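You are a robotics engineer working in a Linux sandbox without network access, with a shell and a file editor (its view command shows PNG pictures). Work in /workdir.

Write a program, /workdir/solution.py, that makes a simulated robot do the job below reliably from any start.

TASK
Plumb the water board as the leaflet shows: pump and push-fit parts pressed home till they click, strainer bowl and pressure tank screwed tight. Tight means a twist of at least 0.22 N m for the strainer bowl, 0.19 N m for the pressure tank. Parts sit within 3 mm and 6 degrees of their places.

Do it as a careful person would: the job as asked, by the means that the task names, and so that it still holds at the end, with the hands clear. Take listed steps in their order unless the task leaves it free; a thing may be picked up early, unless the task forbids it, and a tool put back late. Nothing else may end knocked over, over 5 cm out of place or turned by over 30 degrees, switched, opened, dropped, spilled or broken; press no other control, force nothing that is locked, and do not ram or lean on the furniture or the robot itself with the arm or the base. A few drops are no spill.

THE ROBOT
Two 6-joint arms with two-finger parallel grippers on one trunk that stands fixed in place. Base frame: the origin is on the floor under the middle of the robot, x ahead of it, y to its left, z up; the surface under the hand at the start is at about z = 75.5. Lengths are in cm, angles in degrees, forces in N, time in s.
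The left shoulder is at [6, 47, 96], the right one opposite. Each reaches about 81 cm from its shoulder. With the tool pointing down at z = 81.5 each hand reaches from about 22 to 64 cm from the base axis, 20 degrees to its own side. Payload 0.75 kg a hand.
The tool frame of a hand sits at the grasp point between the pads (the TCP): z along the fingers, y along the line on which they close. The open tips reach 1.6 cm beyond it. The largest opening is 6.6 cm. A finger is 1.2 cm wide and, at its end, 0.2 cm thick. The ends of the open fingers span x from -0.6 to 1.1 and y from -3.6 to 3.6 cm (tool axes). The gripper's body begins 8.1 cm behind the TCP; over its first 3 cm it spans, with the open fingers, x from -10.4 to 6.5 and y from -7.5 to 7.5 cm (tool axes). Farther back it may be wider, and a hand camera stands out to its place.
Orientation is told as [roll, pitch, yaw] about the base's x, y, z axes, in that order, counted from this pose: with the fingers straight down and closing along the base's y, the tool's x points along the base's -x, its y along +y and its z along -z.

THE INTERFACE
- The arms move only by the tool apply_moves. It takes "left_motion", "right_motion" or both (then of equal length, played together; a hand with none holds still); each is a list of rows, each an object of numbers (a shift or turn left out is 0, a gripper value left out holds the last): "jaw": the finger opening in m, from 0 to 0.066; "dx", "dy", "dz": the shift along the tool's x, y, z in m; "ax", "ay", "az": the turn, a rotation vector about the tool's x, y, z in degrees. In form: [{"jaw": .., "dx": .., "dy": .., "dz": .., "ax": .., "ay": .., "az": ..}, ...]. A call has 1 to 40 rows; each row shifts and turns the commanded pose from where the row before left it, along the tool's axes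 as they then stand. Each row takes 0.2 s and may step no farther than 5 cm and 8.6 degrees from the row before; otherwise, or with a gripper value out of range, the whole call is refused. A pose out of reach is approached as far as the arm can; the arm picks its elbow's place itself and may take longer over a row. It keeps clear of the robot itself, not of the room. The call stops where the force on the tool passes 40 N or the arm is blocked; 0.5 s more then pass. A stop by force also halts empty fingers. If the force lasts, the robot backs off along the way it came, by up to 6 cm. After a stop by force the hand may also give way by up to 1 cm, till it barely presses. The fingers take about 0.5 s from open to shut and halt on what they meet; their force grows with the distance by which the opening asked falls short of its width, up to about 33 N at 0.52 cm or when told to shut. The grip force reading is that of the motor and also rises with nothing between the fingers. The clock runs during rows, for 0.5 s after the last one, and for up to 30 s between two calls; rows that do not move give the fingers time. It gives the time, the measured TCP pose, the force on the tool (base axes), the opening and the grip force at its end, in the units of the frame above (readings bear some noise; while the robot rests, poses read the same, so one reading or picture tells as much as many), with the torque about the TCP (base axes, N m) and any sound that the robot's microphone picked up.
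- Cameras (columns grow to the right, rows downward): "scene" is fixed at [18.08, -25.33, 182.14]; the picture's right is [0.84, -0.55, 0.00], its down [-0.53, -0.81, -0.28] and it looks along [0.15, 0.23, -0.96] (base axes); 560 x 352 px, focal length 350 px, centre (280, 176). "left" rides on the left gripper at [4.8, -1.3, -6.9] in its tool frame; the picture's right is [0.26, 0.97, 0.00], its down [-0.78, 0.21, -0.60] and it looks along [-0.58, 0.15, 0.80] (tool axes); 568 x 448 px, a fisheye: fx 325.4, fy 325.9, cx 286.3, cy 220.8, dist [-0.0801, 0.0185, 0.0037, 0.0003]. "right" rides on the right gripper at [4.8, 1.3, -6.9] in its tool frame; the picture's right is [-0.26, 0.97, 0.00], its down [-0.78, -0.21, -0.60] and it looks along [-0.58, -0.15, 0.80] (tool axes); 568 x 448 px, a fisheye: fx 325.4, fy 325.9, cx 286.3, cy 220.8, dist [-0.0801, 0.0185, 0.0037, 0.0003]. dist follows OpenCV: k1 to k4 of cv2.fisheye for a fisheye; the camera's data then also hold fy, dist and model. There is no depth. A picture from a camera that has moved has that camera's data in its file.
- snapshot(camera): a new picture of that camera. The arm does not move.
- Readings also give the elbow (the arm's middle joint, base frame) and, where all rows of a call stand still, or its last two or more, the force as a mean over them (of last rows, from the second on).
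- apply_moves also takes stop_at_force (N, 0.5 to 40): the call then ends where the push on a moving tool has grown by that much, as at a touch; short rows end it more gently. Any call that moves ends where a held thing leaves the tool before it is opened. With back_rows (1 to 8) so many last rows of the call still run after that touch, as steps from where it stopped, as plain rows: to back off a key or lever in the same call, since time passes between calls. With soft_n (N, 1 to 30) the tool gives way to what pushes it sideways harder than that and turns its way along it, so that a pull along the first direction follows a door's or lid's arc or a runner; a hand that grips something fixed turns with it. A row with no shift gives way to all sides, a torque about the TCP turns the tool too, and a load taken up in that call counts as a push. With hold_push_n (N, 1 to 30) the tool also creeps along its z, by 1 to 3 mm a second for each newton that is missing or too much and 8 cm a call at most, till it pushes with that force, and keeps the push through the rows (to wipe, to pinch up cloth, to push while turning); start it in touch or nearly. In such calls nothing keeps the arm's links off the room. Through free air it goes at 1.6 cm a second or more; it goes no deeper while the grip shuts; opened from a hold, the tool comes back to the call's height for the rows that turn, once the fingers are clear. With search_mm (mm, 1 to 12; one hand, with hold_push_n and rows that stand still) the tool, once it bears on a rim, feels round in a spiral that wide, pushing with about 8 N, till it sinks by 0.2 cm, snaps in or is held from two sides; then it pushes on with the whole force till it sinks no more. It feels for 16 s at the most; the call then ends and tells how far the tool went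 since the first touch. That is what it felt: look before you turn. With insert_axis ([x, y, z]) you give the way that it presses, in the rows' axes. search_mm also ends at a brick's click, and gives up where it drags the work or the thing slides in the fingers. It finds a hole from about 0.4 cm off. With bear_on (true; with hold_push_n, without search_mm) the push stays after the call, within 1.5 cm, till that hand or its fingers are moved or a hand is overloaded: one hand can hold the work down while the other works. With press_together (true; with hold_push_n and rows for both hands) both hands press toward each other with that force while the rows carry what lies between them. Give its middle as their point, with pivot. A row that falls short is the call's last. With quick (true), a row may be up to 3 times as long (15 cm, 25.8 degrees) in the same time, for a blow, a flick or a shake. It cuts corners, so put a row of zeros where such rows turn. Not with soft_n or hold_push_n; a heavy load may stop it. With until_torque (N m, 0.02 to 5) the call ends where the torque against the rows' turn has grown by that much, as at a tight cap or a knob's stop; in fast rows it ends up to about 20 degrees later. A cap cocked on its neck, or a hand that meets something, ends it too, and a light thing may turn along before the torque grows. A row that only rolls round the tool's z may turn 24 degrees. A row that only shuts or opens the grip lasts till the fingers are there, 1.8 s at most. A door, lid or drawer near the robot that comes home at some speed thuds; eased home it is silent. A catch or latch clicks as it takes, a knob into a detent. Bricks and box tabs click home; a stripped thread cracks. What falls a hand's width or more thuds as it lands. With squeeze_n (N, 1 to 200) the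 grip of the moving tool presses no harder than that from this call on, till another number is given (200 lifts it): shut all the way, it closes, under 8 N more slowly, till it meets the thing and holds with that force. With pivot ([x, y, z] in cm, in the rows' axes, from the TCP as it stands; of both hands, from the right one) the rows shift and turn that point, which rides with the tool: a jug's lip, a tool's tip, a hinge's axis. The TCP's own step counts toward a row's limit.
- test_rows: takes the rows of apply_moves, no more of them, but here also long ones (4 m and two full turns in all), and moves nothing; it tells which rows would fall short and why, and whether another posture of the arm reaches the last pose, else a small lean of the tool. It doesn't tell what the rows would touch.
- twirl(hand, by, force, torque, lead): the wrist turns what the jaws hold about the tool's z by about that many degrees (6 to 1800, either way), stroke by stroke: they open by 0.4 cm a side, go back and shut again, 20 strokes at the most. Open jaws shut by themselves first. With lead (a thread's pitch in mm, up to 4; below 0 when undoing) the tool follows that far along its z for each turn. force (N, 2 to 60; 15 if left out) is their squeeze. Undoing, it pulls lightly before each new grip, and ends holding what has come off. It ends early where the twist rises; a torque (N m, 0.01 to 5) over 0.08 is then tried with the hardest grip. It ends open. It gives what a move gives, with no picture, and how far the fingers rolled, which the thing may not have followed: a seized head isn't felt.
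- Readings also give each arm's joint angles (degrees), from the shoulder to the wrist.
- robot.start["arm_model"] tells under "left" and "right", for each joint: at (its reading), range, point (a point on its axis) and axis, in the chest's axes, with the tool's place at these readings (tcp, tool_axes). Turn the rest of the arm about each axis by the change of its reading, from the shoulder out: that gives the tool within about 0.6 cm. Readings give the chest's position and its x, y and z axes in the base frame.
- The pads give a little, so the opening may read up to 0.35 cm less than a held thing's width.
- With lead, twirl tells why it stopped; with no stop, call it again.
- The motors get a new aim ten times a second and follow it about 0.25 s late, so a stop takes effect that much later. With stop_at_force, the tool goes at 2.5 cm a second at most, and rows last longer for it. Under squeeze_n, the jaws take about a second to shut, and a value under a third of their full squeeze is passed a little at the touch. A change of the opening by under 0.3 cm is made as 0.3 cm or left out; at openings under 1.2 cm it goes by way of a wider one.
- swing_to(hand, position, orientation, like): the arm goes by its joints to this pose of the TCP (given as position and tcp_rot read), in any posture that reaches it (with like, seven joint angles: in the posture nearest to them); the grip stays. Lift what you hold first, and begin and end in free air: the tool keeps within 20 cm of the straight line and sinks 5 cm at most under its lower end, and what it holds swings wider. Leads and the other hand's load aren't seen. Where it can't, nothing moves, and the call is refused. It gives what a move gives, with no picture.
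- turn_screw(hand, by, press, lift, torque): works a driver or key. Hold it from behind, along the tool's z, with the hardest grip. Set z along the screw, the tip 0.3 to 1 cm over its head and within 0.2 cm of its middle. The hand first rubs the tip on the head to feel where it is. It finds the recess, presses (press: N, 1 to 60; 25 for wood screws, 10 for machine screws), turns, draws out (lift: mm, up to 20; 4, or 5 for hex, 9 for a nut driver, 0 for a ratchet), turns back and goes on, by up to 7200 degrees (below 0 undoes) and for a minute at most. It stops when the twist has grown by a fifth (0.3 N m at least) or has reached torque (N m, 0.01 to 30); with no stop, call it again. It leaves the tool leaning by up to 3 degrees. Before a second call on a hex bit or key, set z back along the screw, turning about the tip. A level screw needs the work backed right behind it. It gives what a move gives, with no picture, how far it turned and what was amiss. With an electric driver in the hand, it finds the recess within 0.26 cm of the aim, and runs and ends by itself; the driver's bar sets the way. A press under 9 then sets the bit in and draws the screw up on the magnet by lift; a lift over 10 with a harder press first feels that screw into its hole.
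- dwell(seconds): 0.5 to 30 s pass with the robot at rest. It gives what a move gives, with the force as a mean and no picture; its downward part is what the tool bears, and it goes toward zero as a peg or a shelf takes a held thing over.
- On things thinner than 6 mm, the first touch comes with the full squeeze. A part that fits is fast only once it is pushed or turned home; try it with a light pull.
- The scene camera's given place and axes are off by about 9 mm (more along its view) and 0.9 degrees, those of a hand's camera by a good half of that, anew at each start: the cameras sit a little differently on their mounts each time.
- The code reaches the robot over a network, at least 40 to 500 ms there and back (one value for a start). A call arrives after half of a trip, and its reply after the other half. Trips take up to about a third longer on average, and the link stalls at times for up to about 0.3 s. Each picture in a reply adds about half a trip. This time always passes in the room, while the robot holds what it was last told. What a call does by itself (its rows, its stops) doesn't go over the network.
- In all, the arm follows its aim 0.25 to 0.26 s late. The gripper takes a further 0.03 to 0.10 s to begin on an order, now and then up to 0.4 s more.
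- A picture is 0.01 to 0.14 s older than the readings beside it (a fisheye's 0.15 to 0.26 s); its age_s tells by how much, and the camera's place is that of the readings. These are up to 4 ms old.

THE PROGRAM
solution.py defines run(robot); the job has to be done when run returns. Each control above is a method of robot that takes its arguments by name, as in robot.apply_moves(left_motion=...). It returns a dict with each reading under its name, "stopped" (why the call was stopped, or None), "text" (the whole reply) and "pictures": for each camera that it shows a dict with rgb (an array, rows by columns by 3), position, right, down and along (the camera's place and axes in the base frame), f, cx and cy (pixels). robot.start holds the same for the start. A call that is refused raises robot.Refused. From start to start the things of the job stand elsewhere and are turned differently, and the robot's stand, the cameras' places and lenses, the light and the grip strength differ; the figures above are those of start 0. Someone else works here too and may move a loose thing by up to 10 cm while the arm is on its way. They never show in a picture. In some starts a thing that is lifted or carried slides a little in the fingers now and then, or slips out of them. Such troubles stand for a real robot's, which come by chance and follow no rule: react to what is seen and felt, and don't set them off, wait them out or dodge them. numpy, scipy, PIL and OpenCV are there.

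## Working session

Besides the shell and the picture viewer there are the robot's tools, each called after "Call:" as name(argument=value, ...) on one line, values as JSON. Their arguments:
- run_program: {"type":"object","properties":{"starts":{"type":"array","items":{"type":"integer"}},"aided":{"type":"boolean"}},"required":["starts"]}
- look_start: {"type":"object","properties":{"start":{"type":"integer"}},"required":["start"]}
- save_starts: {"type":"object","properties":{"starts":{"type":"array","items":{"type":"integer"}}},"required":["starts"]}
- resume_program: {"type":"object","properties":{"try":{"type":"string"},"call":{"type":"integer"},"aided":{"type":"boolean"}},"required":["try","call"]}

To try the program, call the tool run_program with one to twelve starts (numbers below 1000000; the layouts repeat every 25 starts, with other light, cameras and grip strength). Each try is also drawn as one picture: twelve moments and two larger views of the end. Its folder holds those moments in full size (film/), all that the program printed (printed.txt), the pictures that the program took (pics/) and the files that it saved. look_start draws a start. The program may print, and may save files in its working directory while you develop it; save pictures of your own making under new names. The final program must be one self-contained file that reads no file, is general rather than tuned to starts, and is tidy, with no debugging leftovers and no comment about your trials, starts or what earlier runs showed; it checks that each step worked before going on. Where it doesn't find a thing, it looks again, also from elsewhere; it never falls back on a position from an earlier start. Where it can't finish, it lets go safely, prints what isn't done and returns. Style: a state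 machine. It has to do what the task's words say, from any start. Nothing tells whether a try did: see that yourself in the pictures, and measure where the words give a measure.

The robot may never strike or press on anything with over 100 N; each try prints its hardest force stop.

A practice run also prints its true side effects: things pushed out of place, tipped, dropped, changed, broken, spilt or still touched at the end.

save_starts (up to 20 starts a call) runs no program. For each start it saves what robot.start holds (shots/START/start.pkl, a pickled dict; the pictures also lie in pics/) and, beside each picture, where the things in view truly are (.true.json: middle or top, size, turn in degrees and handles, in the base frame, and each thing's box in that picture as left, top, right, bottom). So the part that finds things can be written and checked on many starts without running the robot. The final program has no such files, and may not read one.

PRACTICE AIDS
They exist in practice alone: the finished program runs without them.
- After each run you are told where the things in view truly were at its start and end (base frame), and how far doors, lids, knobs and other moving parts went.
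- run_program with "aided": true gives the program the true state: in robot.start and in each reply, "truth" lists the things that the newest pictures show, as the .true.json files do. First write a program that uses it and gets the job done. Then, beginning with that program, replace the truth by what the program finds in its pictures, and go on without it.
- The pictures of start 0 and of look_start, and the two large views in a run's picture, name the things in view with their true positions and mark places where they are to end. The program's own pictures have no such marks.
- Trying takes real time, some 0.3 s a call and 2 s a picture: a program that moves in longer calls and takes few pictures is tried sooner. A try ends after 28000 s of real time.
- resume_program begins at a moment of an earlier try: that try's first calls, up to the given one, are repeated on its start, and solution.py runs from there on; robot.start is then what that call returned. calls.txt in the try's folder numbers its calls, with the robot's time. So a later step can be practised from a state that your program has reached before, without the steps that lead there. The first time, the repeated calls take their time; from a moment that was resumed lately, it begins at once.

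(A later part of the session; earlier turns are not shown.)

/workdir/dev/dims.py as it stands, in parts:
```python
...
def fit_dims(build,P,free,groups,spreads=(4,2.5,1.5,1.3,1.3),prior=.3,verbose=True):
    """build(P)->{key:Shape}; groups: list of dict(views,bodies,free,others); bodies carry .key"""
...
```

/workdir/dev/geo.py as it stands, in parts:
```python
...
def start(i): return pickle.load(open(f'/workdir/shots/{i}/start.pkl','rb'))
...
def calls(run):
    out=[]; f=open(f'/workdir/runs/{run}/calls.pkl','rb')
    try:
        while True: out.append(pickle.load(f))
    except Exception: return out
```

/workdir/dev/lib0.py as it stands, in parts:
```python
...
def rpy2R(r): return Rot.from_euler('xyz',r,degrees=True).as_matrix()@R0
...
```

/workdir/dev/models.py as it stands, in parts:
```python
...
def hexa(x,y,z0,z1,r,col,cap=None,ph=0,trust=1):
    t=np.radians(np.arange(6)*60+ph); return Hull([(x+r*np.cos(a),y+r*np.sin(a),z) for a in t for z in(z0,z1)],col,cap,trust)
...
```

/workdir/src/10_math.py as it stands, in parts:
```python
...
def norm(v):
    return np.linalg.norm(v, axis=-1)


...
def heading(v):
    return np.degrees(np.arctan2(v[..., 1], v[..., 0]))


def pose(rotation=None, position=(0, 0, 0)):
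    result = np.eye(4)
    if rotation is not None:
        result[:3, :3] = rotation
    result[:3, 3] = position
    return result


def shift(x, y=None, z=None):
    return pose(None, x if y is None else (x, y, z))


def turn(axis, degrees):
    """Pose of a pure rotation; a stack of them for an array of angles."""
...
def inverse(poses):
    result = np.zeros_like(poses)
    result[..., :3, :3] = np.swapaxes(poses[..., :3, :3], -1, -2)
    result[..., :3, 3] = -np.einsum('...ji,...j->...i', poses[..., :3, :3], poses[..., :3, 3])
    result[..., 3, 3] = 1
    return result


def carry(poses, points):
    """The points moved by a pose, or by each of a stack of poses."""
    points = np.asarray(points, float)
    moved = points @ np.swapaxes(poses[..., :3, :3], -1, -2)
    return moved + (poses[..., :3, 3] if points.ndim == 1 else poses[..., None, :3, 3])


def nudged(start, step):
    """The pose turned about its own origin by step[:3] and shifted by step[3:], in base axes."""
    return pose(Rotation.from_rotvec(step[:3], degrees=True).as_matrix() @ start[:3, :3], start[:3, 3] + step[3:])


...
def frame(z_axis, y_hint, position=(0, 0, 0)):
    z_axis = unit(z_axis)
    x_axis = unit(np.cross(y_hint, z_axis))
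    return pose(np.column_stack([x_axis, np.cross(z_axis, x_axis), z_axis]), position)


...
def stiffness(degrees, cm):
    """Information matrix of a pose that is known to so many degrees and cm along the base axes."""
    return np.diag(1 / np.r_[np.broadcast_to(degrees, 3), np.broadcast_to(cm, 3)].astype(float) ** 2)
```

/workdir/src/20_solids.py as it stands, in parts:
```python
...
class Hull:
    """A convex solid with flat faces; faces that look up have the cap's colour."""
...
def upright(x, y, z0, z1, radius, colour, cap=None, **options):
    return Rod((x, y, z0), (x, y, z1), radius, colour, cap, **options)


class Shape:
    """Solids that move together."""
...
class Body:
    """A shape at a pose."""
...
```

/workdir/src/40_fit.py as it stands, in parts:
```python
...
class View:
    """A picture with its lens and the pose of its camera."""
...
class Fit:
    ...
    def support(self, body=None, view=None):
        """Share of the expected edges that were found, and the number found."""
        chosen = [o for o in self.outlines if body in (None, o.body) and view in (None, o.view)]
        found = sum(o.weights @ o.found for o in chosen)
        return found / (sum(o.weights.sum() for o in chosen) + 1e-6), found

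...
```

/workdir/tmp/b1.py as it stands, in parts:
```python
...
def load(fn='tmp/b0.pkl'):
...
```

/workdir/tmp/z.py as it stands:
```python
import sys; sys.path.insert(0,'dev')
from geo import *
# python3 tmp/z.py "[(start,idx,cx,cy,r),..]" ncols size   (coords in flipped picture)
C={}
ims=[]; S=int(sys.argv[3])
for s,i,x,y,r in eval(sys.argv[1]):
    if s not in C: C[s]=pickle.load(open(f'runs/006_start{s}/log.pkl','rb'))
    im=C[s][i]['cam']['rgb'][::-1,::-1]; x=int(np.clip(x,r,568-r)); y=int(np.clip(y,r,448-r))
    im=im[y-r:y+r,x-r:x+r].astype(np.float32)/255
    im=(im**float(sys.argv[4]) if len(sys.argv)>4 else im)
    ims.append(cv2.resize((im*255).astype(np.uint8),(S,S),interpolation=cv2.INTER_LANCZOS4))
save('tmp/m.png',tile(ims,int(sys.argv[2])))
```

```bash
cd /workdir; cat > tmp/fr3.py <<'EOF'
import sys; sys.path.insert(0,'dev')
from geo import *; from lib0 import *
from scipy.optimize import least_squares
np.set_printoptions(precision=2,suppress=True,linewidth=200)
def jt(h,q,F,M):
    s=SG[h]; A=rz(s*q[0]); e=SH[h]+A@ry(q[1]-E0)@[L1,0,0]; B=A@ry(q[1]+q[2]-90)
    w=e+B@[L2,0,0]; R=B@rx(s*q[3])@ry(q[4])@rx(s*q[5])@C; p=w+L3*R[:,2]
    ax=[np.array([0,0,s*1.]),A[:,1],A[:,1],s*B[:,0],(B@rx(s*q[3]))[:,1],s*R[:,2]]; o=[SH[h],SH[h],e,e,w,w]
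    pts=[(SH[h]+e)/2+(e-SH[h])*.18,e+(w-e)*.45,w+R[:,2]*7-R[:,0]*1.]; m=[.8,.75,.85]; first=[0,0,1,2,2,2]
    G=np.array([sum(a@np.cross(pts[k]-x,[0,0,-.0981*m[k]]) for k in range(f,3)) for a,x,f in zip(ax,o,first)])
    return np.array([a@(M+np.cross(p-x,F)/100) for a,x in zip(ax,o)]),G
for run in sys.argv[1:]:
  C_=calls(run)
  for h in ['right','left']:
    s=C_[0][2]; p,R=np.zeros(3),R0.copy(); P=[];Q=[];T=[];G=[]
    for k,(n,kw,r) in enumerate(C_[1:]):
        if n=='snapshot': continue
        for row in kw.get(h+'_motion',[]):
            p=p+R@[row.get(a,0)*100 for a in('dx','dy','dz')]; R=R@Rot.from_rotvec([row.get(a,0) for a in('ax','ay','az')],degrees=True).as_matrix()
        P.append((p,R)); Q.append(ik(h,np.array(r[h+'_position']),rpy2R(r[h+'_tcp_rot']))); t,g=jt(h,Q[-1],np.array(r[h+'_contact_force']),np.array(r[h+'_ft_torque'])); T.append(t); G.append(g)
    Q=np.array(Q);T=np.array(T);G=np.array(G); p0=np.array(s[h+'_position']); ok=abs(Q[:,4])>15
    def res(x): 
        lag=np.array([ik(h,p0+p+x[:3],R) for p,R in P])-Q
        return (lag-(x[3:9]*T+x[9:15]*G))[ok]
    o=least_squares(lambda x:np.r_[res(x).ravel(),x[9:15]*.01],np.zeros(15),loss='soft_l1',f_scale=.1)
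    print(run,h,'cmd0',p0+o.x[:3],'deg/Nm',o.x[3:9].round(3),'deg/G',o.x[9:15].round(3),'res',np.median(abs(res(o.x)),0).round(3),res(o.x).std(0),'tau range',np.percentile(T,[10,90],axis=0).ravel())
EOF
python3 tmp/fr3.py 007_start0 007_start9
```

```text
007_start0 right cmd0 [35.33 -2.8  97.63] deg/Nm [-0.22 -0.03 -0.1  -0.4   0.08 -1.17] deg/G [ 0.   -0.07  0.03 -0.73 -1.67  4.09] res [0.12 0.52 0.27 0.35 0.22 0.23] [0.17 0.67 0.41 0.28 0.34 0.38] tau range [-0.26 -0.57 -3.57 -0.18 -1.87 -0.05  0.41  2.27  5.04  0.16  3.35  0.04]
007_start0 left cmd0 [ 32.84  34.83 109.44] deg/Nm [-0.12 -0.61 -0.23 -0.08  0.16 -2.07] deg/G [ -0.     0.07  -0.14  -1.26  -1.49 129.08] res [0.4  0.49 0.67 2.04 0.2  0.21] [0.21 1.06 0.73 1.66 0.4  2.04] tau range [-0.54 -1.05 -2.87 -0.22 -2.01 -0.09  0.65  1.56  3.24  0.16  2.01  0.07]
007_start9 right cmd0 [35.51 -1.45 97.64] deg/Nm [-0.3  -0.08 -0.11  0.63 -0.02 -3.04] deg/G [  0.    -0.03  -0.11  -1.59  -0.77 -13.49] res [0.14 0.57 0.15 0.24 0.16 0.24] [0.17 0.72 0.24 0.26 0.27 0.33] tau range [-0.53 -1.1  -3.63 -0.21 -2.25 -0.05  0.56  2.01  4.09  0.17  2.38  0.04]
007_start9 left cmd0 [ 33.92  32.77 107.95] deg/Nm [-0.14  0.1  -0.13 -0.16  0.06 -2.12] deg/G [ 0.    0.04 -0.23 -0.52 -0.09 -6.79] res [0.1  0.28 0.13 0.1  0.16 0.17] [0.14 0.56 0.19 0.18 0.25 0.24] tau range [-0.59 -1.14 -3.39 -0.26 -2.11 -0.06  0.53  1.43  4.79  0.19  2.6   0.06]
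```

```bash
cd /workdir; cat >> tmp/fr3.py <<'EOF'
    if run=='007_start9' and h=='right':
        lag=np.array([ik(h,p0+p+[0,0,.6],R) for p,R in P])-Q
        rr=[r for n,kw,r in C_[1:] if n!='snapshot']
        for k in range(24,50): print('q',Q[k].round(0),'lag',lag[k],'tau',T[k],'F',rr[k][h+'_contact_force'],rr[k][h+'_ft_torque'])
EOF
python3 tmp/fr3.py 007_start9 | cut -c1-200
```

```text
007_start9 right cmd0 [35.51 -1.45 97.64] deg/Nm [-0.3  -0.08 -0.11  0.63 -0.02 -3.04] deg/G [  0.    -0.03  -0.11  -1.59  -0.77 -13.49] res [0.14 0.57 0.15 0.24 0.16 0.24] [0.17 0.72 0.24 0.26 0.27 0
q [ 20.  -2. 119.   6.  24. -17.] lag [-0.1   0.29  0.7  -0.3  -0.76  0.01] tau [ 0.59 -2.28 -2.41  0.12 -0.82 -0.03] F [0.7, 1.7, 5.2] [-0.04, -0.01, 0.0]
q [ 20.  -2. 119.   6.  24. -16.] lag [-0.12  0.25  0.68 -0.2  -0.8  -0.08] tau [ 0.59 -2.07 -2.26  0.14 -0.79 -0.  ] F [0.8, 1.8, 4.7] [-0.02, -0.02, -0.02]
q [ 20.  -1. 119.   6.  22. -16.] lag [-0.01  0.39  0.19 -0.76 -0.34  0.56] tau [-0.34 -1.95 -2.3   0.04 -0.64  0.05] F [2.2, 0.0, 5.2] [-0.06, 0.35, 0.01]
q [ 31.  -2. 114.   1.  48.  20.] lag [ 0.15 -1.1  -0.56 -0.03 -0.15  0.68] tau [ 0.1   2.85  2.62 -0.09  0.37 -0.07] F [-0.5, -0.1, -7.9] [0.05, -0.28, 0.03]
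q [ 31.  -2. 114.   1.  48.  20.] lag [-0.18 -0.4  -0.71  0.06 -0.07  0.06] tau [ 0.16  2.28  3.36 -0.04  1.07 -0.05] F [-4.1, -2.1, -6.4] [0.06, -0.24, 0.02]
q [ 31.  -2. 114.   2.  48.  19.] lag [-0.14  0.09 -0.28 -0.19 -0.35 -0.13] tau [ 0.24 -0.21  0.6   0.01  0.69 -0.03] F [-2.4, -0.8, 1.3] [-0.22, 0.24, 0.02]
q [ 31.  -2. 114.   2.  48.  19.] lag [-0.15  0.09 -0.25 -0.13 -0.36 -0.27] tau [ 0.38 -0.01  0.78  0.1   0.73 -0.01] F [-2.6, -0.5, 0.8] [-0.19, 0.26, 0.01]
q [ 30.  -3. 117.   5.  45.  17.] lag [-0.19 -1.14  0.32  0.05 -0.54  0.03] tau [ 0.59  0.08 -3.63  0.24 -1.98 -0.05] F [9.8, 7.7, 0.5] [-0.22, 0.25, 0.05]
q [ 34.  -4. 117.  -1.  48.  23.] lag [ 0.56 -1.18 -0.2  -1.03  0.28  0.93] tau [-0.28  1.25 -1.09 -0.08 -1.38  0.01] F [6.4, 3.3, -4.1] [0.2, -0.23, 0.01]
q [ 35.  -4. 117.  -3.  48.  25.] lag [ 0.4  -1.34  0.21 -0.61 -0.68  0.79] tau [-0.31  1.06 -0.91 -0.1  -0.82  0.01] F [5.6, 2.8, -2.3] [-0.08, 0.17, -0.01]
q [ 37.  -5. 117.   1.  45. -24.] lag [ 0.41 -1.13  0.16 -0.64 -0.34  0.69] tau [ 0.   -0.06 -3.26 -0.02 -1.7  -0.02] F [8.5, 6.4, 1.3] [-0.25, 0.26, 0.01]
q [ 37.  -5. 117.   1.  45. -24.] lag [ 0.4  -1.11  0.14 -0.64 -0.34  0.67] tau [-0.03  0.28 -2.99 -0.09 -1.69 -0.05] F [8.7, 6.4, 0.3] [-0.26, 0.2, 0.02]
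q [ 37.  -5. 117.   0.  45. -23.] lag [ 0.41 -0.94 -0.02 -0.68 -0.11  0.69] tau [-0.89  1.29 -0.11 -0.3  -0.78  0.01] F [4.7, 0.7, -4.1] [0.22, -0.25, 0.0]
q [ 38.  -5. 117.  -1.  46. -22.] lag [ 0.35 -0.9  -0.23 -0.46  0.02  0.58] tau [-0.55  1.1  -1.21 -0.15 -1.38  0.02] F [6.6, 3.3, -3.5] [0.25, -0.2, 0.01]
q [ 39.  -5. 115.  -2.  48. -22.] lag [ 0.3   0.5  -0.82 -0.49  0.08  0.37] tau [-0.74  1.25  4.15 -0.09  1.89  0.08] F [-6.7, -7.6, -4.5] [0.28, -0.17, -0.03]
q [ 41.  -8. 115.  -4.  54. -22.] lag [ 0.53 -1.17  0.42 -0.62  0.27  0.78] tau [-0.47 -0.13 -3.47 -0.23 -2.37  0.04] F [9.3, 6.0, 0.4] [0.25, -0.17, 0.0]
q [ 42.  -8. 116.  -5.  54. -22.] lag [ 0.3  -0.9   0.15 -0.36  0.11  0.55] tau [-0.57 -0.18 -3.75 -0.28 -2.56  0.04] F [10.1, 6.3, 0.5] [0.29, -0.18, 0.01]
q [ 42.  -8. 116.  -5.  54. -21.] lag [ 0.28 -0.13 -0.58 -0.24  0.03  0.34] tau [-0.49  1.84  3.6  -0.06  1.23 -0.02] F [-3.7, -5.0, -6.4] [0.26, -0.21, 0.06]
q [ 14.  27.  70.   1.  68. -13.] lag [-0.01  0.12 -0.61 -0.41 -0.01  0.76] tau [ 0.42  1.86  5.08  0.02  3.21 -0.02] F [-16.4, -3.4, -4.4] [-0.01, -0.26, 0.0]
q [ 14.  27.  69.   1.  68. -13.] lag [ 0.17 -0.48  0.29 -0.64 -0.6   0.74] tau [-0.05  2.03  4.09 -0.01  2.39 -0.02] F [-11.6, -3.1, -4.4] [0.09, -0.14, 0.03]
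q [ 14.  27.  70.   2.  68. -12.] lag [ 0.02 -1.25  0.61 -0.11 -0.6   0.39] tau [ 0.46 -1.78 -3.97  0.07 -2.26 -0.08] F [11.8, 3.8, 4.2] [-0.19, 0.3, 0.06]
q [ 14.  27.  70.   2.  68. -12.] lag [ 0.02 -1.21  0.49 -0.11 -0.52  0.4 ] tau [ 0.31 -1.65 -3.63  0.02 -2.05 -0.06] F [10.8, 3.3, 3.9] [-0.19, 0.29, 0.04]
q [ 14.  27.  74.   3.  64. -12.] lag [-0.09 -1.71  0.61 -0.01 -0.68 -0.28] tau [ 0.36 -1.24 -4.65  0.19 -2.96  0.02] F [15.6, 4.8, 2.7] [-0.13, 0.3, -0.02]
q [ 13.  27.  74.   3.  65. -15.] lag [-0.1  -0.51 -0.21 -0.04 -0.29 -0.24] tau [ 0.13  1.46  4.1  -0.11  2.41  0.01] F [-13.1, -3.0, -3.2] [0.01, -0.35, -0.05]
q [ 13.  27.  74.   4.  65. -16.] lag [ 0.07 -0.54 -0.06 -0.47 -0.34  0.16] tau [ 0.    1.45  3.48 -0.05  1.94  0.03] F [-10.6, -2.6, -3.2] [0.1, -0.31, -0.04]
q [23. 26. 73.  1. 65. 18.] lag [ 0.33 -2.01 -0.21 -0.41 -0.33  0.43] tau [-0.48  3.15  1.95 -0.13  0.06  0.01] F [0.4, -0.8, -6.4] [0.15, -0.23, 0.0]
007_start9 left cmd0 [ 33.92  32.77 107.95] deg/Nm [-0.14  0.1  -0.13 -0.16  0.06 -2.12] deg/G [ 0.    0.04 -0.23 -0.52 -0.09 -6.79] res [0.1  0.28 0.13 0.1  0.16 0.17] [0.14 0.56 0.19 0.18 0.25 0.24]
```

```bash
cd /workdir; sed -i 's/np.cross(p-x,F)/np.cross(w-x,F)/' tmp/fr3.py; python3 tmp/fr3.py 007_start0 007_start9 | cut -c1-290 | awk 'NR<=14 || /cmd0/'
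```

```text
007_start0 right cmd0 [35.28 -2.82 97.76] deg/Nm [-0.23 -0.42 -0.26 -0.65 -0.58 -1.03] deg/G [-0.   -0.12  0.03 -0.56 -0.7   3.71] res [0.13 0.14 0.29 0.33 0.24 0.22] [0.17 0.2  0.4  0.28 0.33 0.38] tau range [-0.24 -1.77 -1.36 -0.08 -0.34 -0.05  0.39  2.36  1.63  0.07  0.37  0.04]
007_start0 left cmd0 [ 32.29  35.01 109.58] deg/Nm [ 0.13 -0.77 -0.32 -0.89 -0.69 -3.08] deg/G [  0.    -0.22   0.23  -1.    -1.86 120.89] res [0.58 0.3  0.57 1.98 0.32 0.32] [0.26 0.47 0.72 1.68 0.35 1.99] tau range [-0.35 -1.59 -1.28 -0.1  -0.33 -0.09  0.44  2.46  1.59  0.09  0.36  0.07]
007_start9 right cmd0 [35.43 -1.49 97.74] deg/Nm [-0.37 -0.45 -0.27 -0.35 -0.56 -3.02] deg/G [  0.    -0.07  -0.06  -0.99  -0.28 -14.4 ] res [0.13 0.16 0.14 0.24 0.15 0.23] [0.17 0.19 0.21 0.27 0.22 0.34] tau range [-0.47 -1.39 -1.38 -0.08 -0.34 -0.05  0.45  2.32  1.93  0.08  0.34  0.04]
q [ 20.  -2. 119.   6.  24. -17.] lag [-0.1   0.29  0.7  -0.3  -0.76  0.01] tau [ 0.43 -1.43 -1.56 -0.04  0.   -0.03] F [0.7, 1.7, 5.2] [-0.04, -0.01, 0.0]
q [ 20.  -2. 119.   6.  24. -16.] lag [-0.12  0.25  0.68 -0.2  -0.8  -0.08] tau [ 0.43 -1.27 -1.46 -0.01 -0.01 -0.  ] F [0.8, 1.8, 4.7] [-0.02, -0.02, -0.02]
q [ 20.  -1. 119.   6.  22. -16.] lag [-0.01  0.39  0.19 -0.76 -0.34  0.56] tau [-0.23 -0.97 -1.32  0.05  0.35  0.05] F [2.2, 0.0, 5.2] [-0.06, 0.35, 0.01]
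q [ 31.  -2. 114.   1.  48.  20.] lag [ 0.15 -1.1  -0.56 -0.03 -0.15  0.68] tau [ 0.09  2.21  1.99 -0.11 -0.27 -0.07] F [-0.5, -0.1, -7.9] [0.05, -0.28, 0.03]
q [ 31.  -2. 114.   1.  48.  20.] lag [-0.18 -0.4  -0.71  0.06 -0.07  0.06] tau [ 0.13  0.97  2.06 -0.08 -0.24 -0.05] F [-4.1, -2.1, -6.4] [0.06, -0.24, 0.02]
q [ 31.  -2. 114.   2.  48.  19.] lag [-0.14  0.09 -0.28 -0.19 -0.35 -0.13] tau [ 0.19 -0.58  0.23 -0.07  0.32 -0.03] F [-2.4, -0.8, 1.3] [-0.22, 0.24, 0.02]
q [ 31.  -2. 114.   2.  48.  19.] lag [-0.15  0.09 -0.25 -0.13 -0.36 -0.27] tau [ 0.3  -0.42  0.37 -0.03  0.32 -0.01] F [-2.6, -0.5, 0.8] [-0.19, 0.26, 0.01]
q [ 30.  -3. 117.   5.  45.  17.] lag [-0.19 -1.14  0.32  0.05 -0.54  0.03] tau [ 0.62  2.41 -1.3  -0.08  0.33 -0.05] F [9.8, 7.7, 0.5] [-0.22, 0.25, 0.05]
q [ 34.  -4. 117.  -1.  48.  23.] lag [ 0.56 -1.18 -0.2  -1.03  0.28  0.93] tau [-0.24  2.33 -0.01  0.03 -0.3   0.01] F [6.4, 3.3, -4.1] [0.2, -0.23, 0.01]
q [ 35.  -4. 117.  -3.  48.  25.] lag [ 0.4  -1.34  0.21 -0.61 -0.68  0.79] tau [-0.29  2.07  0.1   0.03  0.18  0.01] F [5.6, 2.8, -2.3] [-0.08, 0.17, -0.01]
q [ 37.  -5. 117.   1.  45. -24.] lag [ 0.41 -1.13  0.16 -0.64 -0.34  0.69] tau [ 0.03  1.99 -1.2  -0.05  0.36 -0.02] F [8.5, 6.4, 1.3] [-0.25, 0.26, 0.01]
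007_start9 left cmd0 [ 33.77  32.81 107.98] deg/Nm [-0.2  -0.42 -0.28 -0.94 -0.9  -2.13] deg/G [-0.   -0.07 -0.14 -0.52  0.02 -8.33] res [0.11 0.1  0.13 0.11 0.12 0.19] [0.13 0.18 0.19 0.17 0.18 0.24] tau range [-0.46 -1.66 -1.55 -0.1  -0.29 -0.06  0.3   1.9   2.05  0.09  0.28  0.06]
```

```bash
cd /workdir; cat > tmp/hx.py <<'EOF'
import sys; sys.path.insert(0,'dev'); sys.path.insert(0,'tmp')
import models
from models import *
from b1 import load
from dims import fit_dims
G=load('tmp/b1.pkl')
def build(Q):
    return {'hex':Shape([hexa(7.5,-11.5,Q['z0'],Q['z'],Q['r'],(150,90,15),(250,200,90),Q['ph']*30),hexa(7.5,-11.5,Q['z']-.3,Q['z']+.01,Q['i'],(90,50,10),None,Q['ph']*30),upright(7.5,-11.5,1.3,Q['z0'],1.1,(120,75,15),trust=0),Rod((7.5,-19,1.3),(7.5,18,1.3),1.1,WHITE,trust=0),box((-12.5,12.5),(-20.5,20.5),(-1.5,0),BROWN,trust=0)],.2)}
for ph in (.5,1,1.5):
    Q=dict(z0=3.2,z=4.05,r=1.42,i=.85,ph=ph); GG=[]
    for g in G:
        bd=[b for b in g['all'] if b.key=='board'][0]; b=Body('hex',build(Q)['hex'],bd.pose.copy()); b.key='hex'
        GG.append(dict(views=[g['views'][i] for i in(0,1,2)],bodies=[b],free={b:stiffness(.001,.001)}))
    F=fit_dims(build,Q,list(Q),GG,spreads=(3,2,2,1.5),prior=.2,verbose=False); print([f.support()[0].round(2) for f in F])
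EOF
python3 tmp/hx.py; python3 tmp/z.py "[(0,15,258,340,70),(0,16,255,335,70),(0,18,110,372,70),(24,16,280,335,70),(0,14,100,100,60),(0,23,255,335,60)]" 3 480; cp tmp/m.png tmp/m2.png; ls runs/005_start0/pics/*.png; python3 - <<'EOF'
import cv2,numpy as np
ims=[cv2.imread(f'runs/005_start0/pics/{n}.png')[::-1,::-1] for n in ('008_right','010_right','012_right','015_right','020_left','022_left')]
cv2.imwrite('tmp/m.png',np.vstack([np.hstack(ims[:3]),np.hstack(ims[3:])]))
EOF
```

```text
z0=2.986(0.021), z=4.082(0.007), r=1.443(0.006), i=0.887(0.008), ph=0.095(0.021)
[np.float64(0.65), np.float64(0.63), np.float64(0.56), np.float64(0.47)]
z0=3.290(0.022), z=4.080(0.008), r=1.470(0.007), i=0.871(0.009), ph=0.981(0.022)
[np.float64(0.5), np.float64(0.52), np.float64(0.45), np.float64(0.38)]
z0=2.989(0.021), z=4.082(0.007), r=1.439(0.006), i=0.888(0.008), ph=1.903(0.021)
[np.float64(0.67), np.float64(0.65), np.float64(0.56), np.float64(0.47)]
runs/005_start0/pics/000_left.png
runs/005_start0/pics/000_right.png
runs/005_start0/pics/000_scene.png
runs/005_start0/pics/003_right.png
runs/005_start0/pics/008_right.png
runs/005_start0/pics/010_right.png
runs/005_start0/pics/012_right.png
runs/005_start0/pics/015_right.png
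runs/005_start0/pics/020_left.png
runs/005_start0/pics/022_left.png
```

View /workdir/tmp/m2.png

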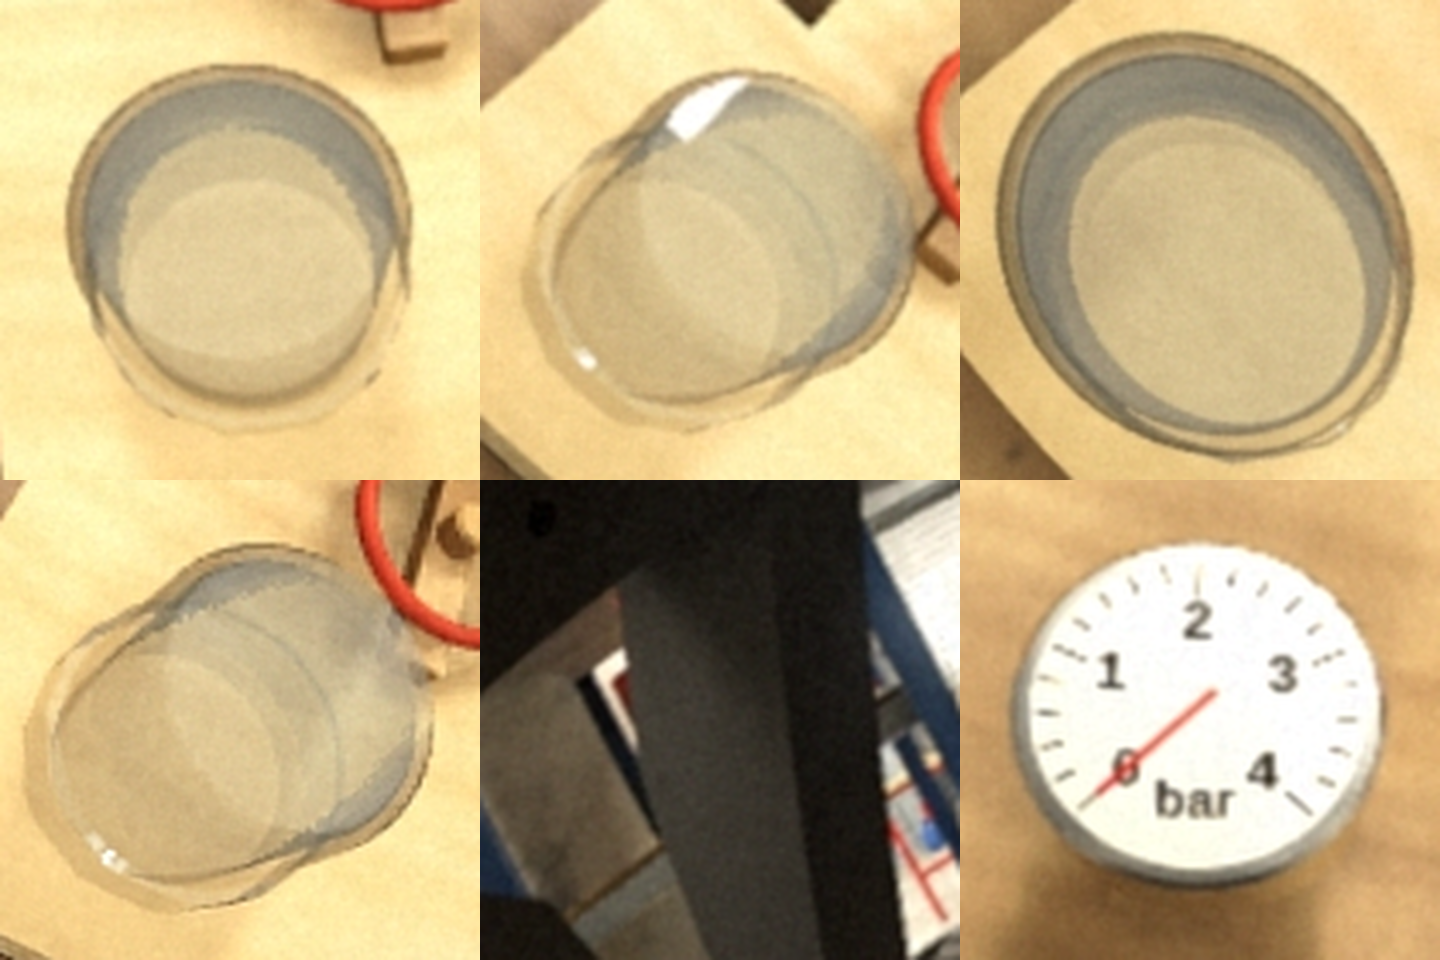

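View /workdir/tmp/m.png

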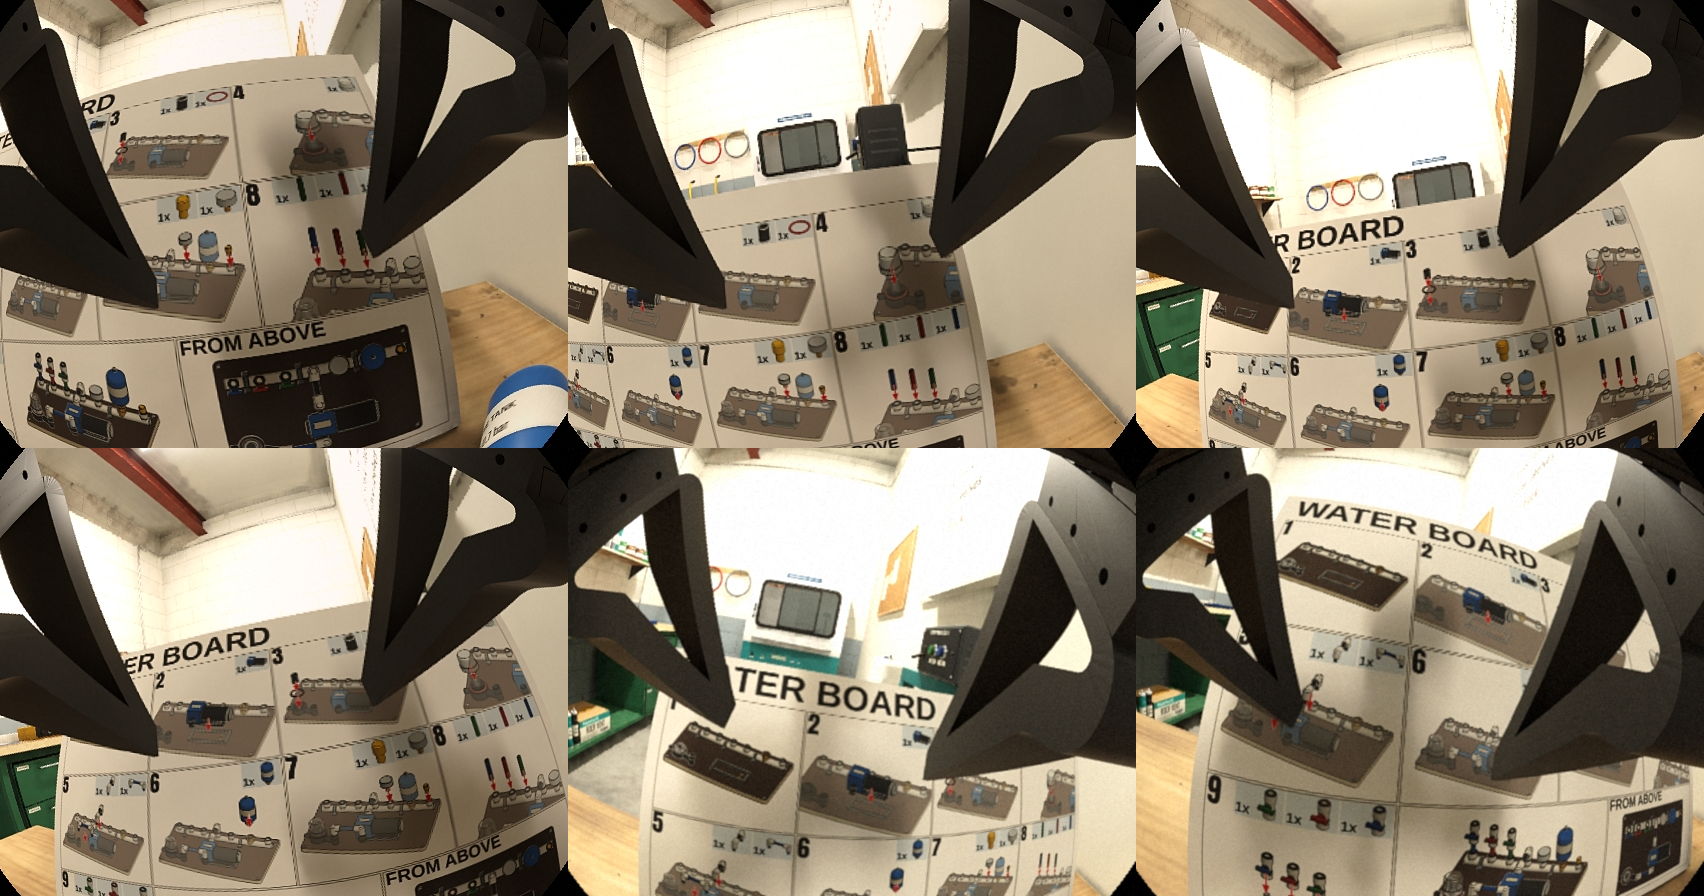

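```bash
cd /workdir; cat > src/30_parts.py <<'EOF'
# ---------------------------------------------------------------- the things of the job

WOOD, PALE_WOOD, PLY_EDGE, HOLE = (195, 150, 95), (235, 200, 130), (150, 115, 60), (95, 70, 40)
BROWN, WHITE, SHADED_WHITE, PAPER = (98, 72, 58), (228, 218, 203), (200, 186, 168), (185, 172, 152)
GREY, DARK_GREY, BLACK, BORE = (150, 147, 138), (85, 82, 75), (36, 34, 30), (80, 70, 58)
SKY, AZURE, BRASS, YELLOW = (80, 140, 195), (45, 100, 170), (185, 125, 25), (235, 185, 20)
CLEAR, MESH, RUBBER = (175, 160, 125), (140, 115, 85), (225, 70, 40)
PAINTS = {'blue': (45, 75, 150), 'red': (185, 45, 35), 'green': (50, 115, 45)}

TABLE, BOARD_TOP, RACK_TOP = 74.0, 75.5, 76.2
MANIFOLD_X, PORT_TOP = 7.5, 4.0
PORTS = {'blue': 17.0, 'red': 11.8, 'green': 6.6, 'link': 1.0, 'gauge': -4.2, 'tank': -11.5, 'stop': -17.8}
CRADLE, STRAINER, OUTLET = (-4.5, -3.5), (-7.0, 16.0), (-9.0, 10.0)


def hexagon(x, y, z0, z1, radius, colour, cap=None):
    corners = np.radians(np.arange(0, 360, 60))
    return Hull([(x + radius * np.cos(t), y + radius * np.sin(t), z) for t in corners for z in (z0, z1)], colour, cap)


def patch(x, y, z, half_x, half_y, colour):
    return box((x - half_x, x + half_x), (y - half_y, y + half_y), (z - 0.3, z + 0.01), colour)


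def socket(x, y, foot, top, colour, collet=SKY):
    """An upright push-fit socket with its coloured collet."""
    return [upright(x, y, foot, top - 0.04, 1.09, colour, rims=(0, 1), trust=0.5),
            upright(x, y, top - 0.3, top, 0.96, collet, rims=(0, 1), trust=2),
            upright(x, y, top - 0.1, top + 0.01, 0.6, min(colour, BORE), rims=(0, 1), trust=2)]


def board_shape():
    x, (cx, cy), (sx, sy) = MANIFOLD_X, CRADLE, STRAINER
    solids = [box((-12.5, 12.5), (-20.5, 20.5), (-1.5, 0), PLY_EDGE, BROWN, trust=0.3),
              Rod((x, -19.3, 1.3), (x, 18.8, 1.3), 1.1, WHITE, trust=0.5),
              hexagon(x, PORTS['tank'], 3.0, 4.08, 1.44, (150, 90, 15), (250, 200, 90)),
              hexagon(x, PORTS['tank'], 3.8, 4.09, 0.89, (90, 50, 10)),
              upright(x, PORTS['tank'], 1.3, 3.0, 1.15, (120, 75, 15), rims=(0, 0), trust=0.5),
              upright(sx, sy, 0, 2.22, 2.7, BLACK, (48, 45, 40)),
              upright(sx, sy, 2.22, 3.48, 1.92, BLACK, (52, 49, 44), rims=(0, 1)),
              upright(sx, sy, 3.4, 3.49, 1.38, (28, 26, 24), rims=(0, 1)),
              Rod((sx, sy, 1.3), (*OUTLET, 1.3), 0.75, BLACK, rims=(0, 0), trust=0.3),
              Rod((sx, sy, 1.3), (sx, sy + 4.4, 1.3), 0.8, BLACK, trust=0)]
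    solids += socket(*OUTLET, 0, PORT_TOP, BLACK)
    for name, y in PORTS.items():
        if name != 'tank':
            solids += socket(x, y, 1.3, PORT_TOP, WHITE)
    for y in (14.4, 3.8, -7.8):
        solids += [Rod((x, y - 0.5, 1.3), (x, y + 0.5, 1.3), 1.17, (115, 112, 105)),
                   box((x - 2, x + 2), (y - 0.5, y + 0.5), (0, 0.25), DARK_GREY, trust=0)]
    for k in (-1, 1):
        solids += [box((cx + k * 2.41, cx + k * 3.01), (cy - 6.62, cy + 6.62), (0, 0.8), DARK_GREY, GREY),
                   box((cx - 3.01, cx + 3.01), (cy + k * 6.02, cy + k * 6.62), (0, 0.8), DARK_GREY, GREY),
                   patch(cx + k, -7.5, 0.02, 0.41, 0.41, (210, 140, 30))]
        solids += [upright(k * 11.3, y, 0, 0.1, 0.4, (200, 195, 185), rims=(0, 1)) for y in (-19.3, 19.3)]
    return Shape(solids, 0.4)


def stand_shape(half_x, half_y, holes, extras=()):
    """A parts board with its square holes."""
    plate = box((-half_x, half_x), (-half_y, half_y), (TABLE - RACK_TOP, 0), (190, 155, 90), PALE_WOOD, trust=0.5)
    return Shape([plate, *extras] + [patch(x, y, 0, half, half, HOLE) for x, y, half in holes], 0.4)


def rack_shape():
    holes = [(-4.5, -5.5, 1.24), (-4.5, 6, 0.64), (-11.5, -4.5, 0.64)] + [(3.5, y, 0.64) for y in (-5.2, 0, 5.2)]
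    extras = [box((-7.5, -1.5), (0.1, 0.9), (0, 0.8), WOOD, trust=0), upright(-4.5, 0.5, 0.8, 1.6, 0.4, WOOD, trust=0)]
    return stand_shape(15.5, 8.5, holes, extras)


def holder_shape():
    return stand_shape(9.5, 8, [(-6, 4.5, 0.65), (-6, -4.5, 0.65), (-0.5, 4.5, 0.65), (7, 4.5, 0.65), (4, -4, 0.84)])


def leaflet_shape():
    return Shape([Hull([(x, y, z) for y in (-21, 21) for x, z in ((0, 0), (14, 26.5), (19.3, 0))], PAPER)], 1.0)


def pump_shape():
    head = [(k * (2.58 - inset), y, z) for k in (-1, 1) for inset, z in ((0, 1.2), (0, 5.95), (0.45, 6.4))
            for y in (2.0 + inset, 7.07 - inset)]
    return Shape([box((-2.33, 2.33), (-5.9, 5.9), (0, 0.8), BLACK, trust=0.5),
                  Rod((0, -7.0, 3.68), (0, 2.0, 3.68), 2.44, BLACK),
                  Rod((0, -7.5, 3.68), (0, -7.0, 3.68), 2.14, GREY, trust=0.5),
                  Rod((0, 7.07, 3.68), (0, 8.0, 3.68), 1.4, BLACK, trust=0.5),
                  Hull(head, AZURE, trust=0.4), patch(0, 4.57, 6.4, 0.81, 1.81, WHITE),
                  Rod((-4.5, 4.5, 1.7), (4.5, 4.5, 1.7), 0.8, BLACK, trust=0),
                  *socket(-4.5, 4.5, 1.0, 3.96, BLACK), *socket(4.5, 4.5, 1.0, 3.96, BLACK)])


def link_shape(span, colour):
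    solids = [Rod((0, -span / 2, 4.05), (0, span / 2, 4.05), 0.58, colour, rims=(0, 0))]
    for k in (-1, 1):
        y = k * span / 2
        solids += [upright(0, y, 0, 1.73, 0.58, colour, rims=(1, 0)), upright(0, y, 1.73, 4.8, 1.03, WHITE),
                   Rod((0, y, 4.05), (0, y - k * 2.26, 4.05), 1.03, WHITE, rims=(0, 1)),
                   upright(0, y, 4.8, 5.1, 1.03, WHITE, end_radius=0.75, rims=(0, 1), trust=0.5)]
    return Shape(solids, 0.25)


def tank_shape():
    return Shape([upright(0, 0, 0, 1.06, 0.78, BRASS, rims=(1, 0)), upright(0, 0, 1.06, 1.84, 1.37, BRASS, trust=0.1),
                  upright(0, 0, 1.84, 3.33, 1.1, AZURE, end_radius=2.79, trust=0.5),
                  upright(0, 0, 3.33, 5.77, 2.79, AZURE, rims=(0, 0)), upright(0, 0, 5.77, 8.81, 2.79, WHITE),
                  upright(0, 0, 8.81, 10.49, 2.79, AZURE, rims=(0, 1)),
                  upright(0, 0, 10.49, 11.06, 2.79, AZURE, end_radius=2.52, rims=(0, 1), trust=0.5),
                  upright(0, 0, 11.06, 12.3, 2.52, AZURE, end_radius=0.6, rims=(0, 0), trust=0.5),
                  upright(0, 0, 12.3, 13.4, 0.42, BLACK)])


def gauge_shape():
    return Shape([upright(0, 0, 0, 2.0, 0.58, BRASS, rims=(1, 0)), upright(0, 0, 2.0, 2.65, 0.9, BRASS, trust=0.1),
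                  upright(0, 0, 2.65, 2.85, 1.9, (140, 110, 70), end_radius=2.1, rims=(0, 0), trust=0.5),
                  upright(0, 0, 2.85, 4.7, 2.1, (150, 130, 100), (240, 235, 228), rims=(0, 1))], 0.25)


def stop_shape():
    return Shape([upright(0, 0, 0, 1.73, 0.59, YELLOW, rims=(1, 0)), upright(0, 0, 1.73, 3.15, 0.9, YELLOW),
                  upright(0, 0, 3.15, 3.3, 0.9, YELLOW, end_radius=0.72, rims=(0, 1))], 0.15)


def screen_shape():
    return Shape([upright(0, 0, 0, 0.22, 1.2, SHADED_WHITE, trust=0.3),
                  upright(0, 0, 0.22, 3.78, 1.1, MESH, rims=(0, 0), trust=0.5), upright(0, 0, 3.78, 4, 1.2, WHITE),
                  upright(0, 0, 3.9, 4.01, 0.91, (130, 105, 75), rims=(0, 1))], 0.2)


def ring_shape():
    points = [(2.32 * np.cos(t), 2.32 * np.sin(t), 0.2) for t in np.radians(np.arange(0, 361, 18))]
    return Shape([Rod(a, b, 0.2, RUBBER, rims=(0, 0)) for a, b in zip(points, points[1:])], 0.35)


def bowl_shape():
    return Shape([upright(0, 0, 0, 1.6, 2.6, CLEAR, trust=0.5), upright(0, 0, 1.6, 4.3, 2.35, CLEAR),
                  upright(0, 0, 4.3, 4.8, 2.35, CLEAR, end_radius=1.9, rims=(0, 1))])


def riser_shape(colour):
    return Shape([upright(0, 0, 0, 6.2, 0.59, colour),
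                  upright(0, 0, 6.1, 6.21, 0.42, tuple(0.35 * c for c in colour), rims=(0, 1))], 0.2)


def valve_shape(colour):
    return Shape([*socket(0, 0, 0, 5.59, WHITE, tuple(0.8 * c + 50 for c in colour)),
                  Rod((0, 0, 2.85), (-1.7, 0, 2.85), 0.72, colour, rims=(0, 0), trust=0.5),
                  Rod((-1.97, -1.4, 2.85), (-1.97, 1.4, 2.85), 0.38, colour)], 0.2)
EOF
cat > src/50_arm.py <<'EOF'
# ---------------------------------------------------------------- the arms

UPPER_ARM, FOREARM, HAND, BEND = np.hypot(30, 6), 30.0, 19.97, np.degrees(np.arctan2(30, 6))
FINGERS_DOWN = np.diag([-1.0, 1.0, -1.0])
WRIST_TO_TOOL = shift(HAND, 0, 0) @ turn(Y, -90) @ pose(FINGERS_DOWN)
JOINT_LIMITS = np.array([(-100, -85, 17, -165, 14, -168), (110, 67, 172, 165, 112, 168)], float)
PLAY = np.array([0.25, 0.95, 0.62, 0.3, 0.4, 0.25])             # degrees that friction holds each joint back
COMPLIANCE = np.array([0.3, 0.43, 0.27, 2.0, 1.2, 3.0])         # degrees that each joint gives per N m
ERROR_SPREAD = np.array([0.8, 0.4, 0.7, 2.8, 1.8, 2.4, 0.5, 0.3, 0.3, 0.3, 0.3, 0.2, 0.2, 0.08, 0.08, 0.08])
OPEN = 6.6


def finger_shape(side):
    blade = [(x, side * y, z) for z, xs, ys in ((1.6, (-0.085, 0.955), (0, 0.01)), (-4, (-1.97, 2.05), (0.48, 2.59)))
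             for x in xs for y in ys]
    return Shape([Hull(blade, BLACK), box((1.5, 3.6), (0, side * 2.6), (-7, -2.5), BLACK, trust=-1),
                  box((-3.2, 3.6), (side * 0.4, side * 2.6), (-9, -3.8), BLACK, trust=-1)], 0.12)


FINGERS = {side: finger_shape(side) for side in (-1, 1)}


def finger_bodies(tool, width):
    return [Body('finger', shape, tool @ shift(0, side * width / 2, 0)) for side, shape in FINGERS.items()]


def finger_balls(width):
    """Balls (x, y, z, radius) that fill both fingers, in the tool frame."""
    balls = []
    for z in (1.5, 1.0, 0.4, -0.3, -1.2, -2.3, -3.6, -5.2, -7.0):
        back = 1.6 - z
        radius = min(0.08 + 0.16 * back, 1.15)
        xs = np.linspace(max(-0.085 - 0.336 * back, -2.7) + radius, 0.955 + 0.21 * back - radius, 3)
        balls += [(x, side * (width / 2 + 0.07 * back + radius), z, radius) for x in xs for side in (-1, 1)]
    return np.array(balls)


PALM_BALLS = np.array([(0, y, -9.9, 2.4) for y in (-5.7, -2.85, 0, 2.85, 5.7)]
                      + [(4.7, -1, -8, 2.1), (4.7, 1, -8, 2.1), (3.2, 0, -11, 2.3), (-8.2, 0, -12, 3.0),
                         (-4.2, 0, -13, 2.7), (0, 0, -13.5, 3.4), (0, 0, -17, 3.3), (0, 0, -20, 3.8)])


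def hand_balls(width):
    return np.vstack([finger_balls(width), PALM_BALLS])


def placed(poses, balls):
    centres = carry(poses, balls[:, :3])
    return np.concatenate([centres, np.broadcast_to(balls[:, 3:], centres.shape[:-1] + (1,))], -1)


class Arm:
    """Kinematics of one arm. Joint angles are as read; poses are true unless they are called nominal."""

    def __init__(self, side, start):
        self.side, self.sign = side, 1 if side == 'right' else -1
        self.shoulder = np.array(start['chest position']) + (6, -47 * self.sign, 0)
        self.error = np.zeros(len(ERROR_SPREAD))
        self.read(start)
        self.aim = self.joints + self.lag(self.joints, 0)
        self.stated_mount = inverse(self.nominal(self.joints)) @ View(start['pictures'][side]).pose
        self.mount, self.mount_information = self.stated_mount, stiffness(0.35, 0.4)
        self.load, self.grip = None, None

    def read(self, reply):
        rotation = Rotation.from_euler('xyz', reply[f'{self.side}_tcp_rot'], degrees=True).as_matrix()
        self.joints = self.nominal_joints(pose(rotation @ FINGERS_DOWN, reply[f'{self.side}_position']))
        self.width = reply[f'{self.side}_width']
        self.force = np.array(reply[f'{self.side}_contact_force'])
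        self.torque = np.array(reply[f'{self.side}_ft_torque'])

    def _links(self, joints):
        q = np.moveaxis(np.asarray(joints, float), -1, 0)
        upper = shift(self.shoulder) @ turn(Z, self.sign * q[0]) @ turn(Y, q[1] - BEND)
        elbow = upper @ shift(UPPER_ARM, 0, 0) @ turn(Y, q[2] - 90 + BEND)
        wrist = elbow @ shift(FOREARM, 0, 0) @ turn(X, self.sign * q[3])
        return elbow, wrist, wrist @ turn(Y, q[4]) @ turn(X, self.sign * q[5]) @ WRIST_TO_TOOL

    def nominal(self, joints):
        return self._links(joints)[2]

    def nominal_joints(self, tools):
        hand = tools @ inverse(WRIST_TO_TOOL)
        wrist = hand[..., :3, 3] - self.shoulder
        reach = norm(wrist)
        rise = np.degrees(np.arcsin(wrist[..., 2] / reach))
        upper, lower = (np.degrees(np.arccos(np.clip((a * a + reach ** 2 - b * b) / (2 * a * reach), -1, 1)))
                        for a, b in ((UPPER_ARM, FOREARM), (FOREARM, UPPER_ARM)))
        m = inverse(turn(Z, heading(wrist)) @ turn(Y, lower - rise)) @ hand
        wrist_angles = np.degrees([self.sign * np.arctan2(m[..., 1, 0], -m[..., 2, 0]),
                                   np.arccos(np.clip(m[..., 0, 0], -1, 1)),
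                                   self.sign * np.arctan2(m[..., 0, 1], m[..., 0, 2])])
        return np.stack([self.sign * heading(wrist), BEND - rise - upper, 90 - BEND + upper + lower, *wrist_angles], -1)

    def _ends(self, error):
        """How the arm's foot and its hand sit differently from the drawing."""
        foot = nudged(shift(self.shoulder), np.r_[error[9:11], 0, error[6:9]]) @ shift(-self.shoulder)
        return foot, nudged(np.eye(4), np.r_[error[11:13], 0, error[13:16]])

    def forward(self, joints, error=None):
        error = self.error if error is None else error
        foot, hand = self._ends(error)
        return foot @ self.nominal(joints + error[:6]) @ hand

    def solve(self, tools):
        foot, hand = self._ends(self.error)
        return self.nominal_joints(inverse(foot) @ tools @ inverse(hand)) - self.error[:6]

    @property
    def tool(self):
        return self.forward(self.joints)

    @staticmethod
    def slack(joints):
        """Degrees left to the nearest joint limit."""
        return np.minimum(joints - JOINT_LIMITS[0], JOINT_LIMITS[1] - joints).min(-1)

    def joint_torques(self, joints, force, point, torque=(0, 0, 0)):
        """What a force at a point and a torque put on each joint, in N m."""
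        elbow, wrist, tool = self._links(joints)
        axes = np.array([self.sign * Z, elbow[:3, 1], elbow[:3, 1], self.sign * wrist[:3, 0], wrist[:3, 1],
                         self.sign * tool[:3, 2]])
        origins = np.array([self.shoulder, self.shoulder, elbow[:3, 3]] + 3 * [wrist[:3, 3]])
        return dot(axes, np.cross(point - origins, force) / 100 + torque)

    def give(self, joints, force, point, torque=(0, 0, 0)):
        """How far the aim must lie beyond the joints for the hand to exert this force and torque."""
        return COMPLIANCE * self.joint_torques(joints, force, point, torque)

    def lag(self, joints, directions):
        """How far the aim lies beyond the joints when they come to rest from these directions."""
        tool = self.nominal(joints)
        sag = np.array([0, -0.012 * norm(tool[:2, 3] - self.shoulder[:2]), -0.25, 0, -0.15, 0])
        weight = self.load.weight if getattr(self, 'load', None) else 0
        return sag + PLAY * directions + self.give(joints, weight * Z, tool[:3, 3])

    def strain(self):
        """The aim's lead over the joints as the force reading tells it, which is taken at the wrist."""
        return self.give(self.joints, -self.force, self._links(self.joints)[1][:3, 3], -self.torque)

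    def balls(self, joints, width):
        """Balls that fill the hand and the arm at each of a stack of postures."""
        elbow, wrist, _ = self._links(joints)
        along = np.array([(x, 0, 0, 3.6) for x in (0, 6, 12, 18, 24)])
        return np.concatenate([placed(self.forward(joints), hand_balls(width)), placed(elbow, along)], -2)

    def rows_to(self, aims, pace=1.0):
        """Rows that take the aim through these postures, none longer than pace times the limit."""
        rows, last = [], self.nominal(self.aim)
        for aim in aims:
            count = max(1, int(np.ceil(norm(aim - self.aim) / 30 / pace)))
            while True:
                poses = self.nominal(self.aim + np.linspace(0, 1, count + 1)[:, None] * (aim - self.aim))
                steps = inverse(poses[:-1]) @ poses[1:]
                turns = Rotation.from_matrix(steps[:, :3, :3]).as_rotvec(degrees=True)
                excess = max(norm(steps[:, :3, 3]).max() / 4.9, norm(turns).max() / 8.5) / pace
                if excess <= 1:
                    break
                count = max(count + 1, int(count * excess))
            rows += [dict(zip(('dx', 'dy', 'dz', 'ax', 'ay', 'az'), map(float, (*step[:3, 3] / 100, *rotation))))
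                     for step, rotation in zip(steps, turns)]
            self.aim = aim
        return rows
EOF
sed -i 's/        rows, last = \[\], self.nominal(self.aim)/        rows = []/' src/50_arm.py
python3 - <<'EOF'
import sys; sys.path.insert(0,'/workdir/dev')
from S import *
s=start(0)
for h in('left','right'):
    a=Arm(h,s); print(a.joints,s[h+'_joint angles'],a.tool[:3,3],a.stated_mount[:3,3]); a.error=np.random.randn(16)*ERROR_SPREAD
    q=np.array([[20,10,90,30,50,-40.],[20,10,90,-130,20,140.]]); print(a.solve(a.forward(q)),a.balls(q,3).shape,len(a.rows_to([q[0]])),a.lag(q[0],0),a.give(q[0],-30*Z,a.forward(q[0])[:3,3]))
for f in (board_shape,rack_shape,holder_shape,leaflet_shape,pump_shape,tank_shape,gauge_shape,stop_shape,screen_shape,ring_shape,bowl_shape): f()
EOF
```

```text
[ 24.01 -12.89  97.86  -0.02  95.47  24.01] [24.0, -12.8, 0.0, 97.7, 0.0, 95.5, 24.0] [ 32.4   35.25 109.23] [ 4.77 -1.28 -6.92]
[[  20.   10.   90.   30.   50.  -40.]
 [  20.   10.   90. -130.   20.  140.]] (2, 72, 4) 9 [ 0.   -0.62 -0.25  0.   -0.15  0.  ] [ 0.    6.51  3.19 -4.87  2.81 -0.45]
[56.62 38.9  48.3  -0.02 93.75 56.51] [56.6, 39.0, 0.0, 48.3, 0.0, 93.7, 56.4] [35.26 -2.63 97.07] [ 4.88  1.38 -6.93]
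[[  20.   10.   90.   30.   50.  -40.]
 [  20.   10.   90. -130.   20.  140.]] (2, 72, 4) 9 [ 0.   -0.62 -0.25  0.   -0.15  0.  ] [ 0.    6.64  3.27 -4.78  3.12 -0.05]
```

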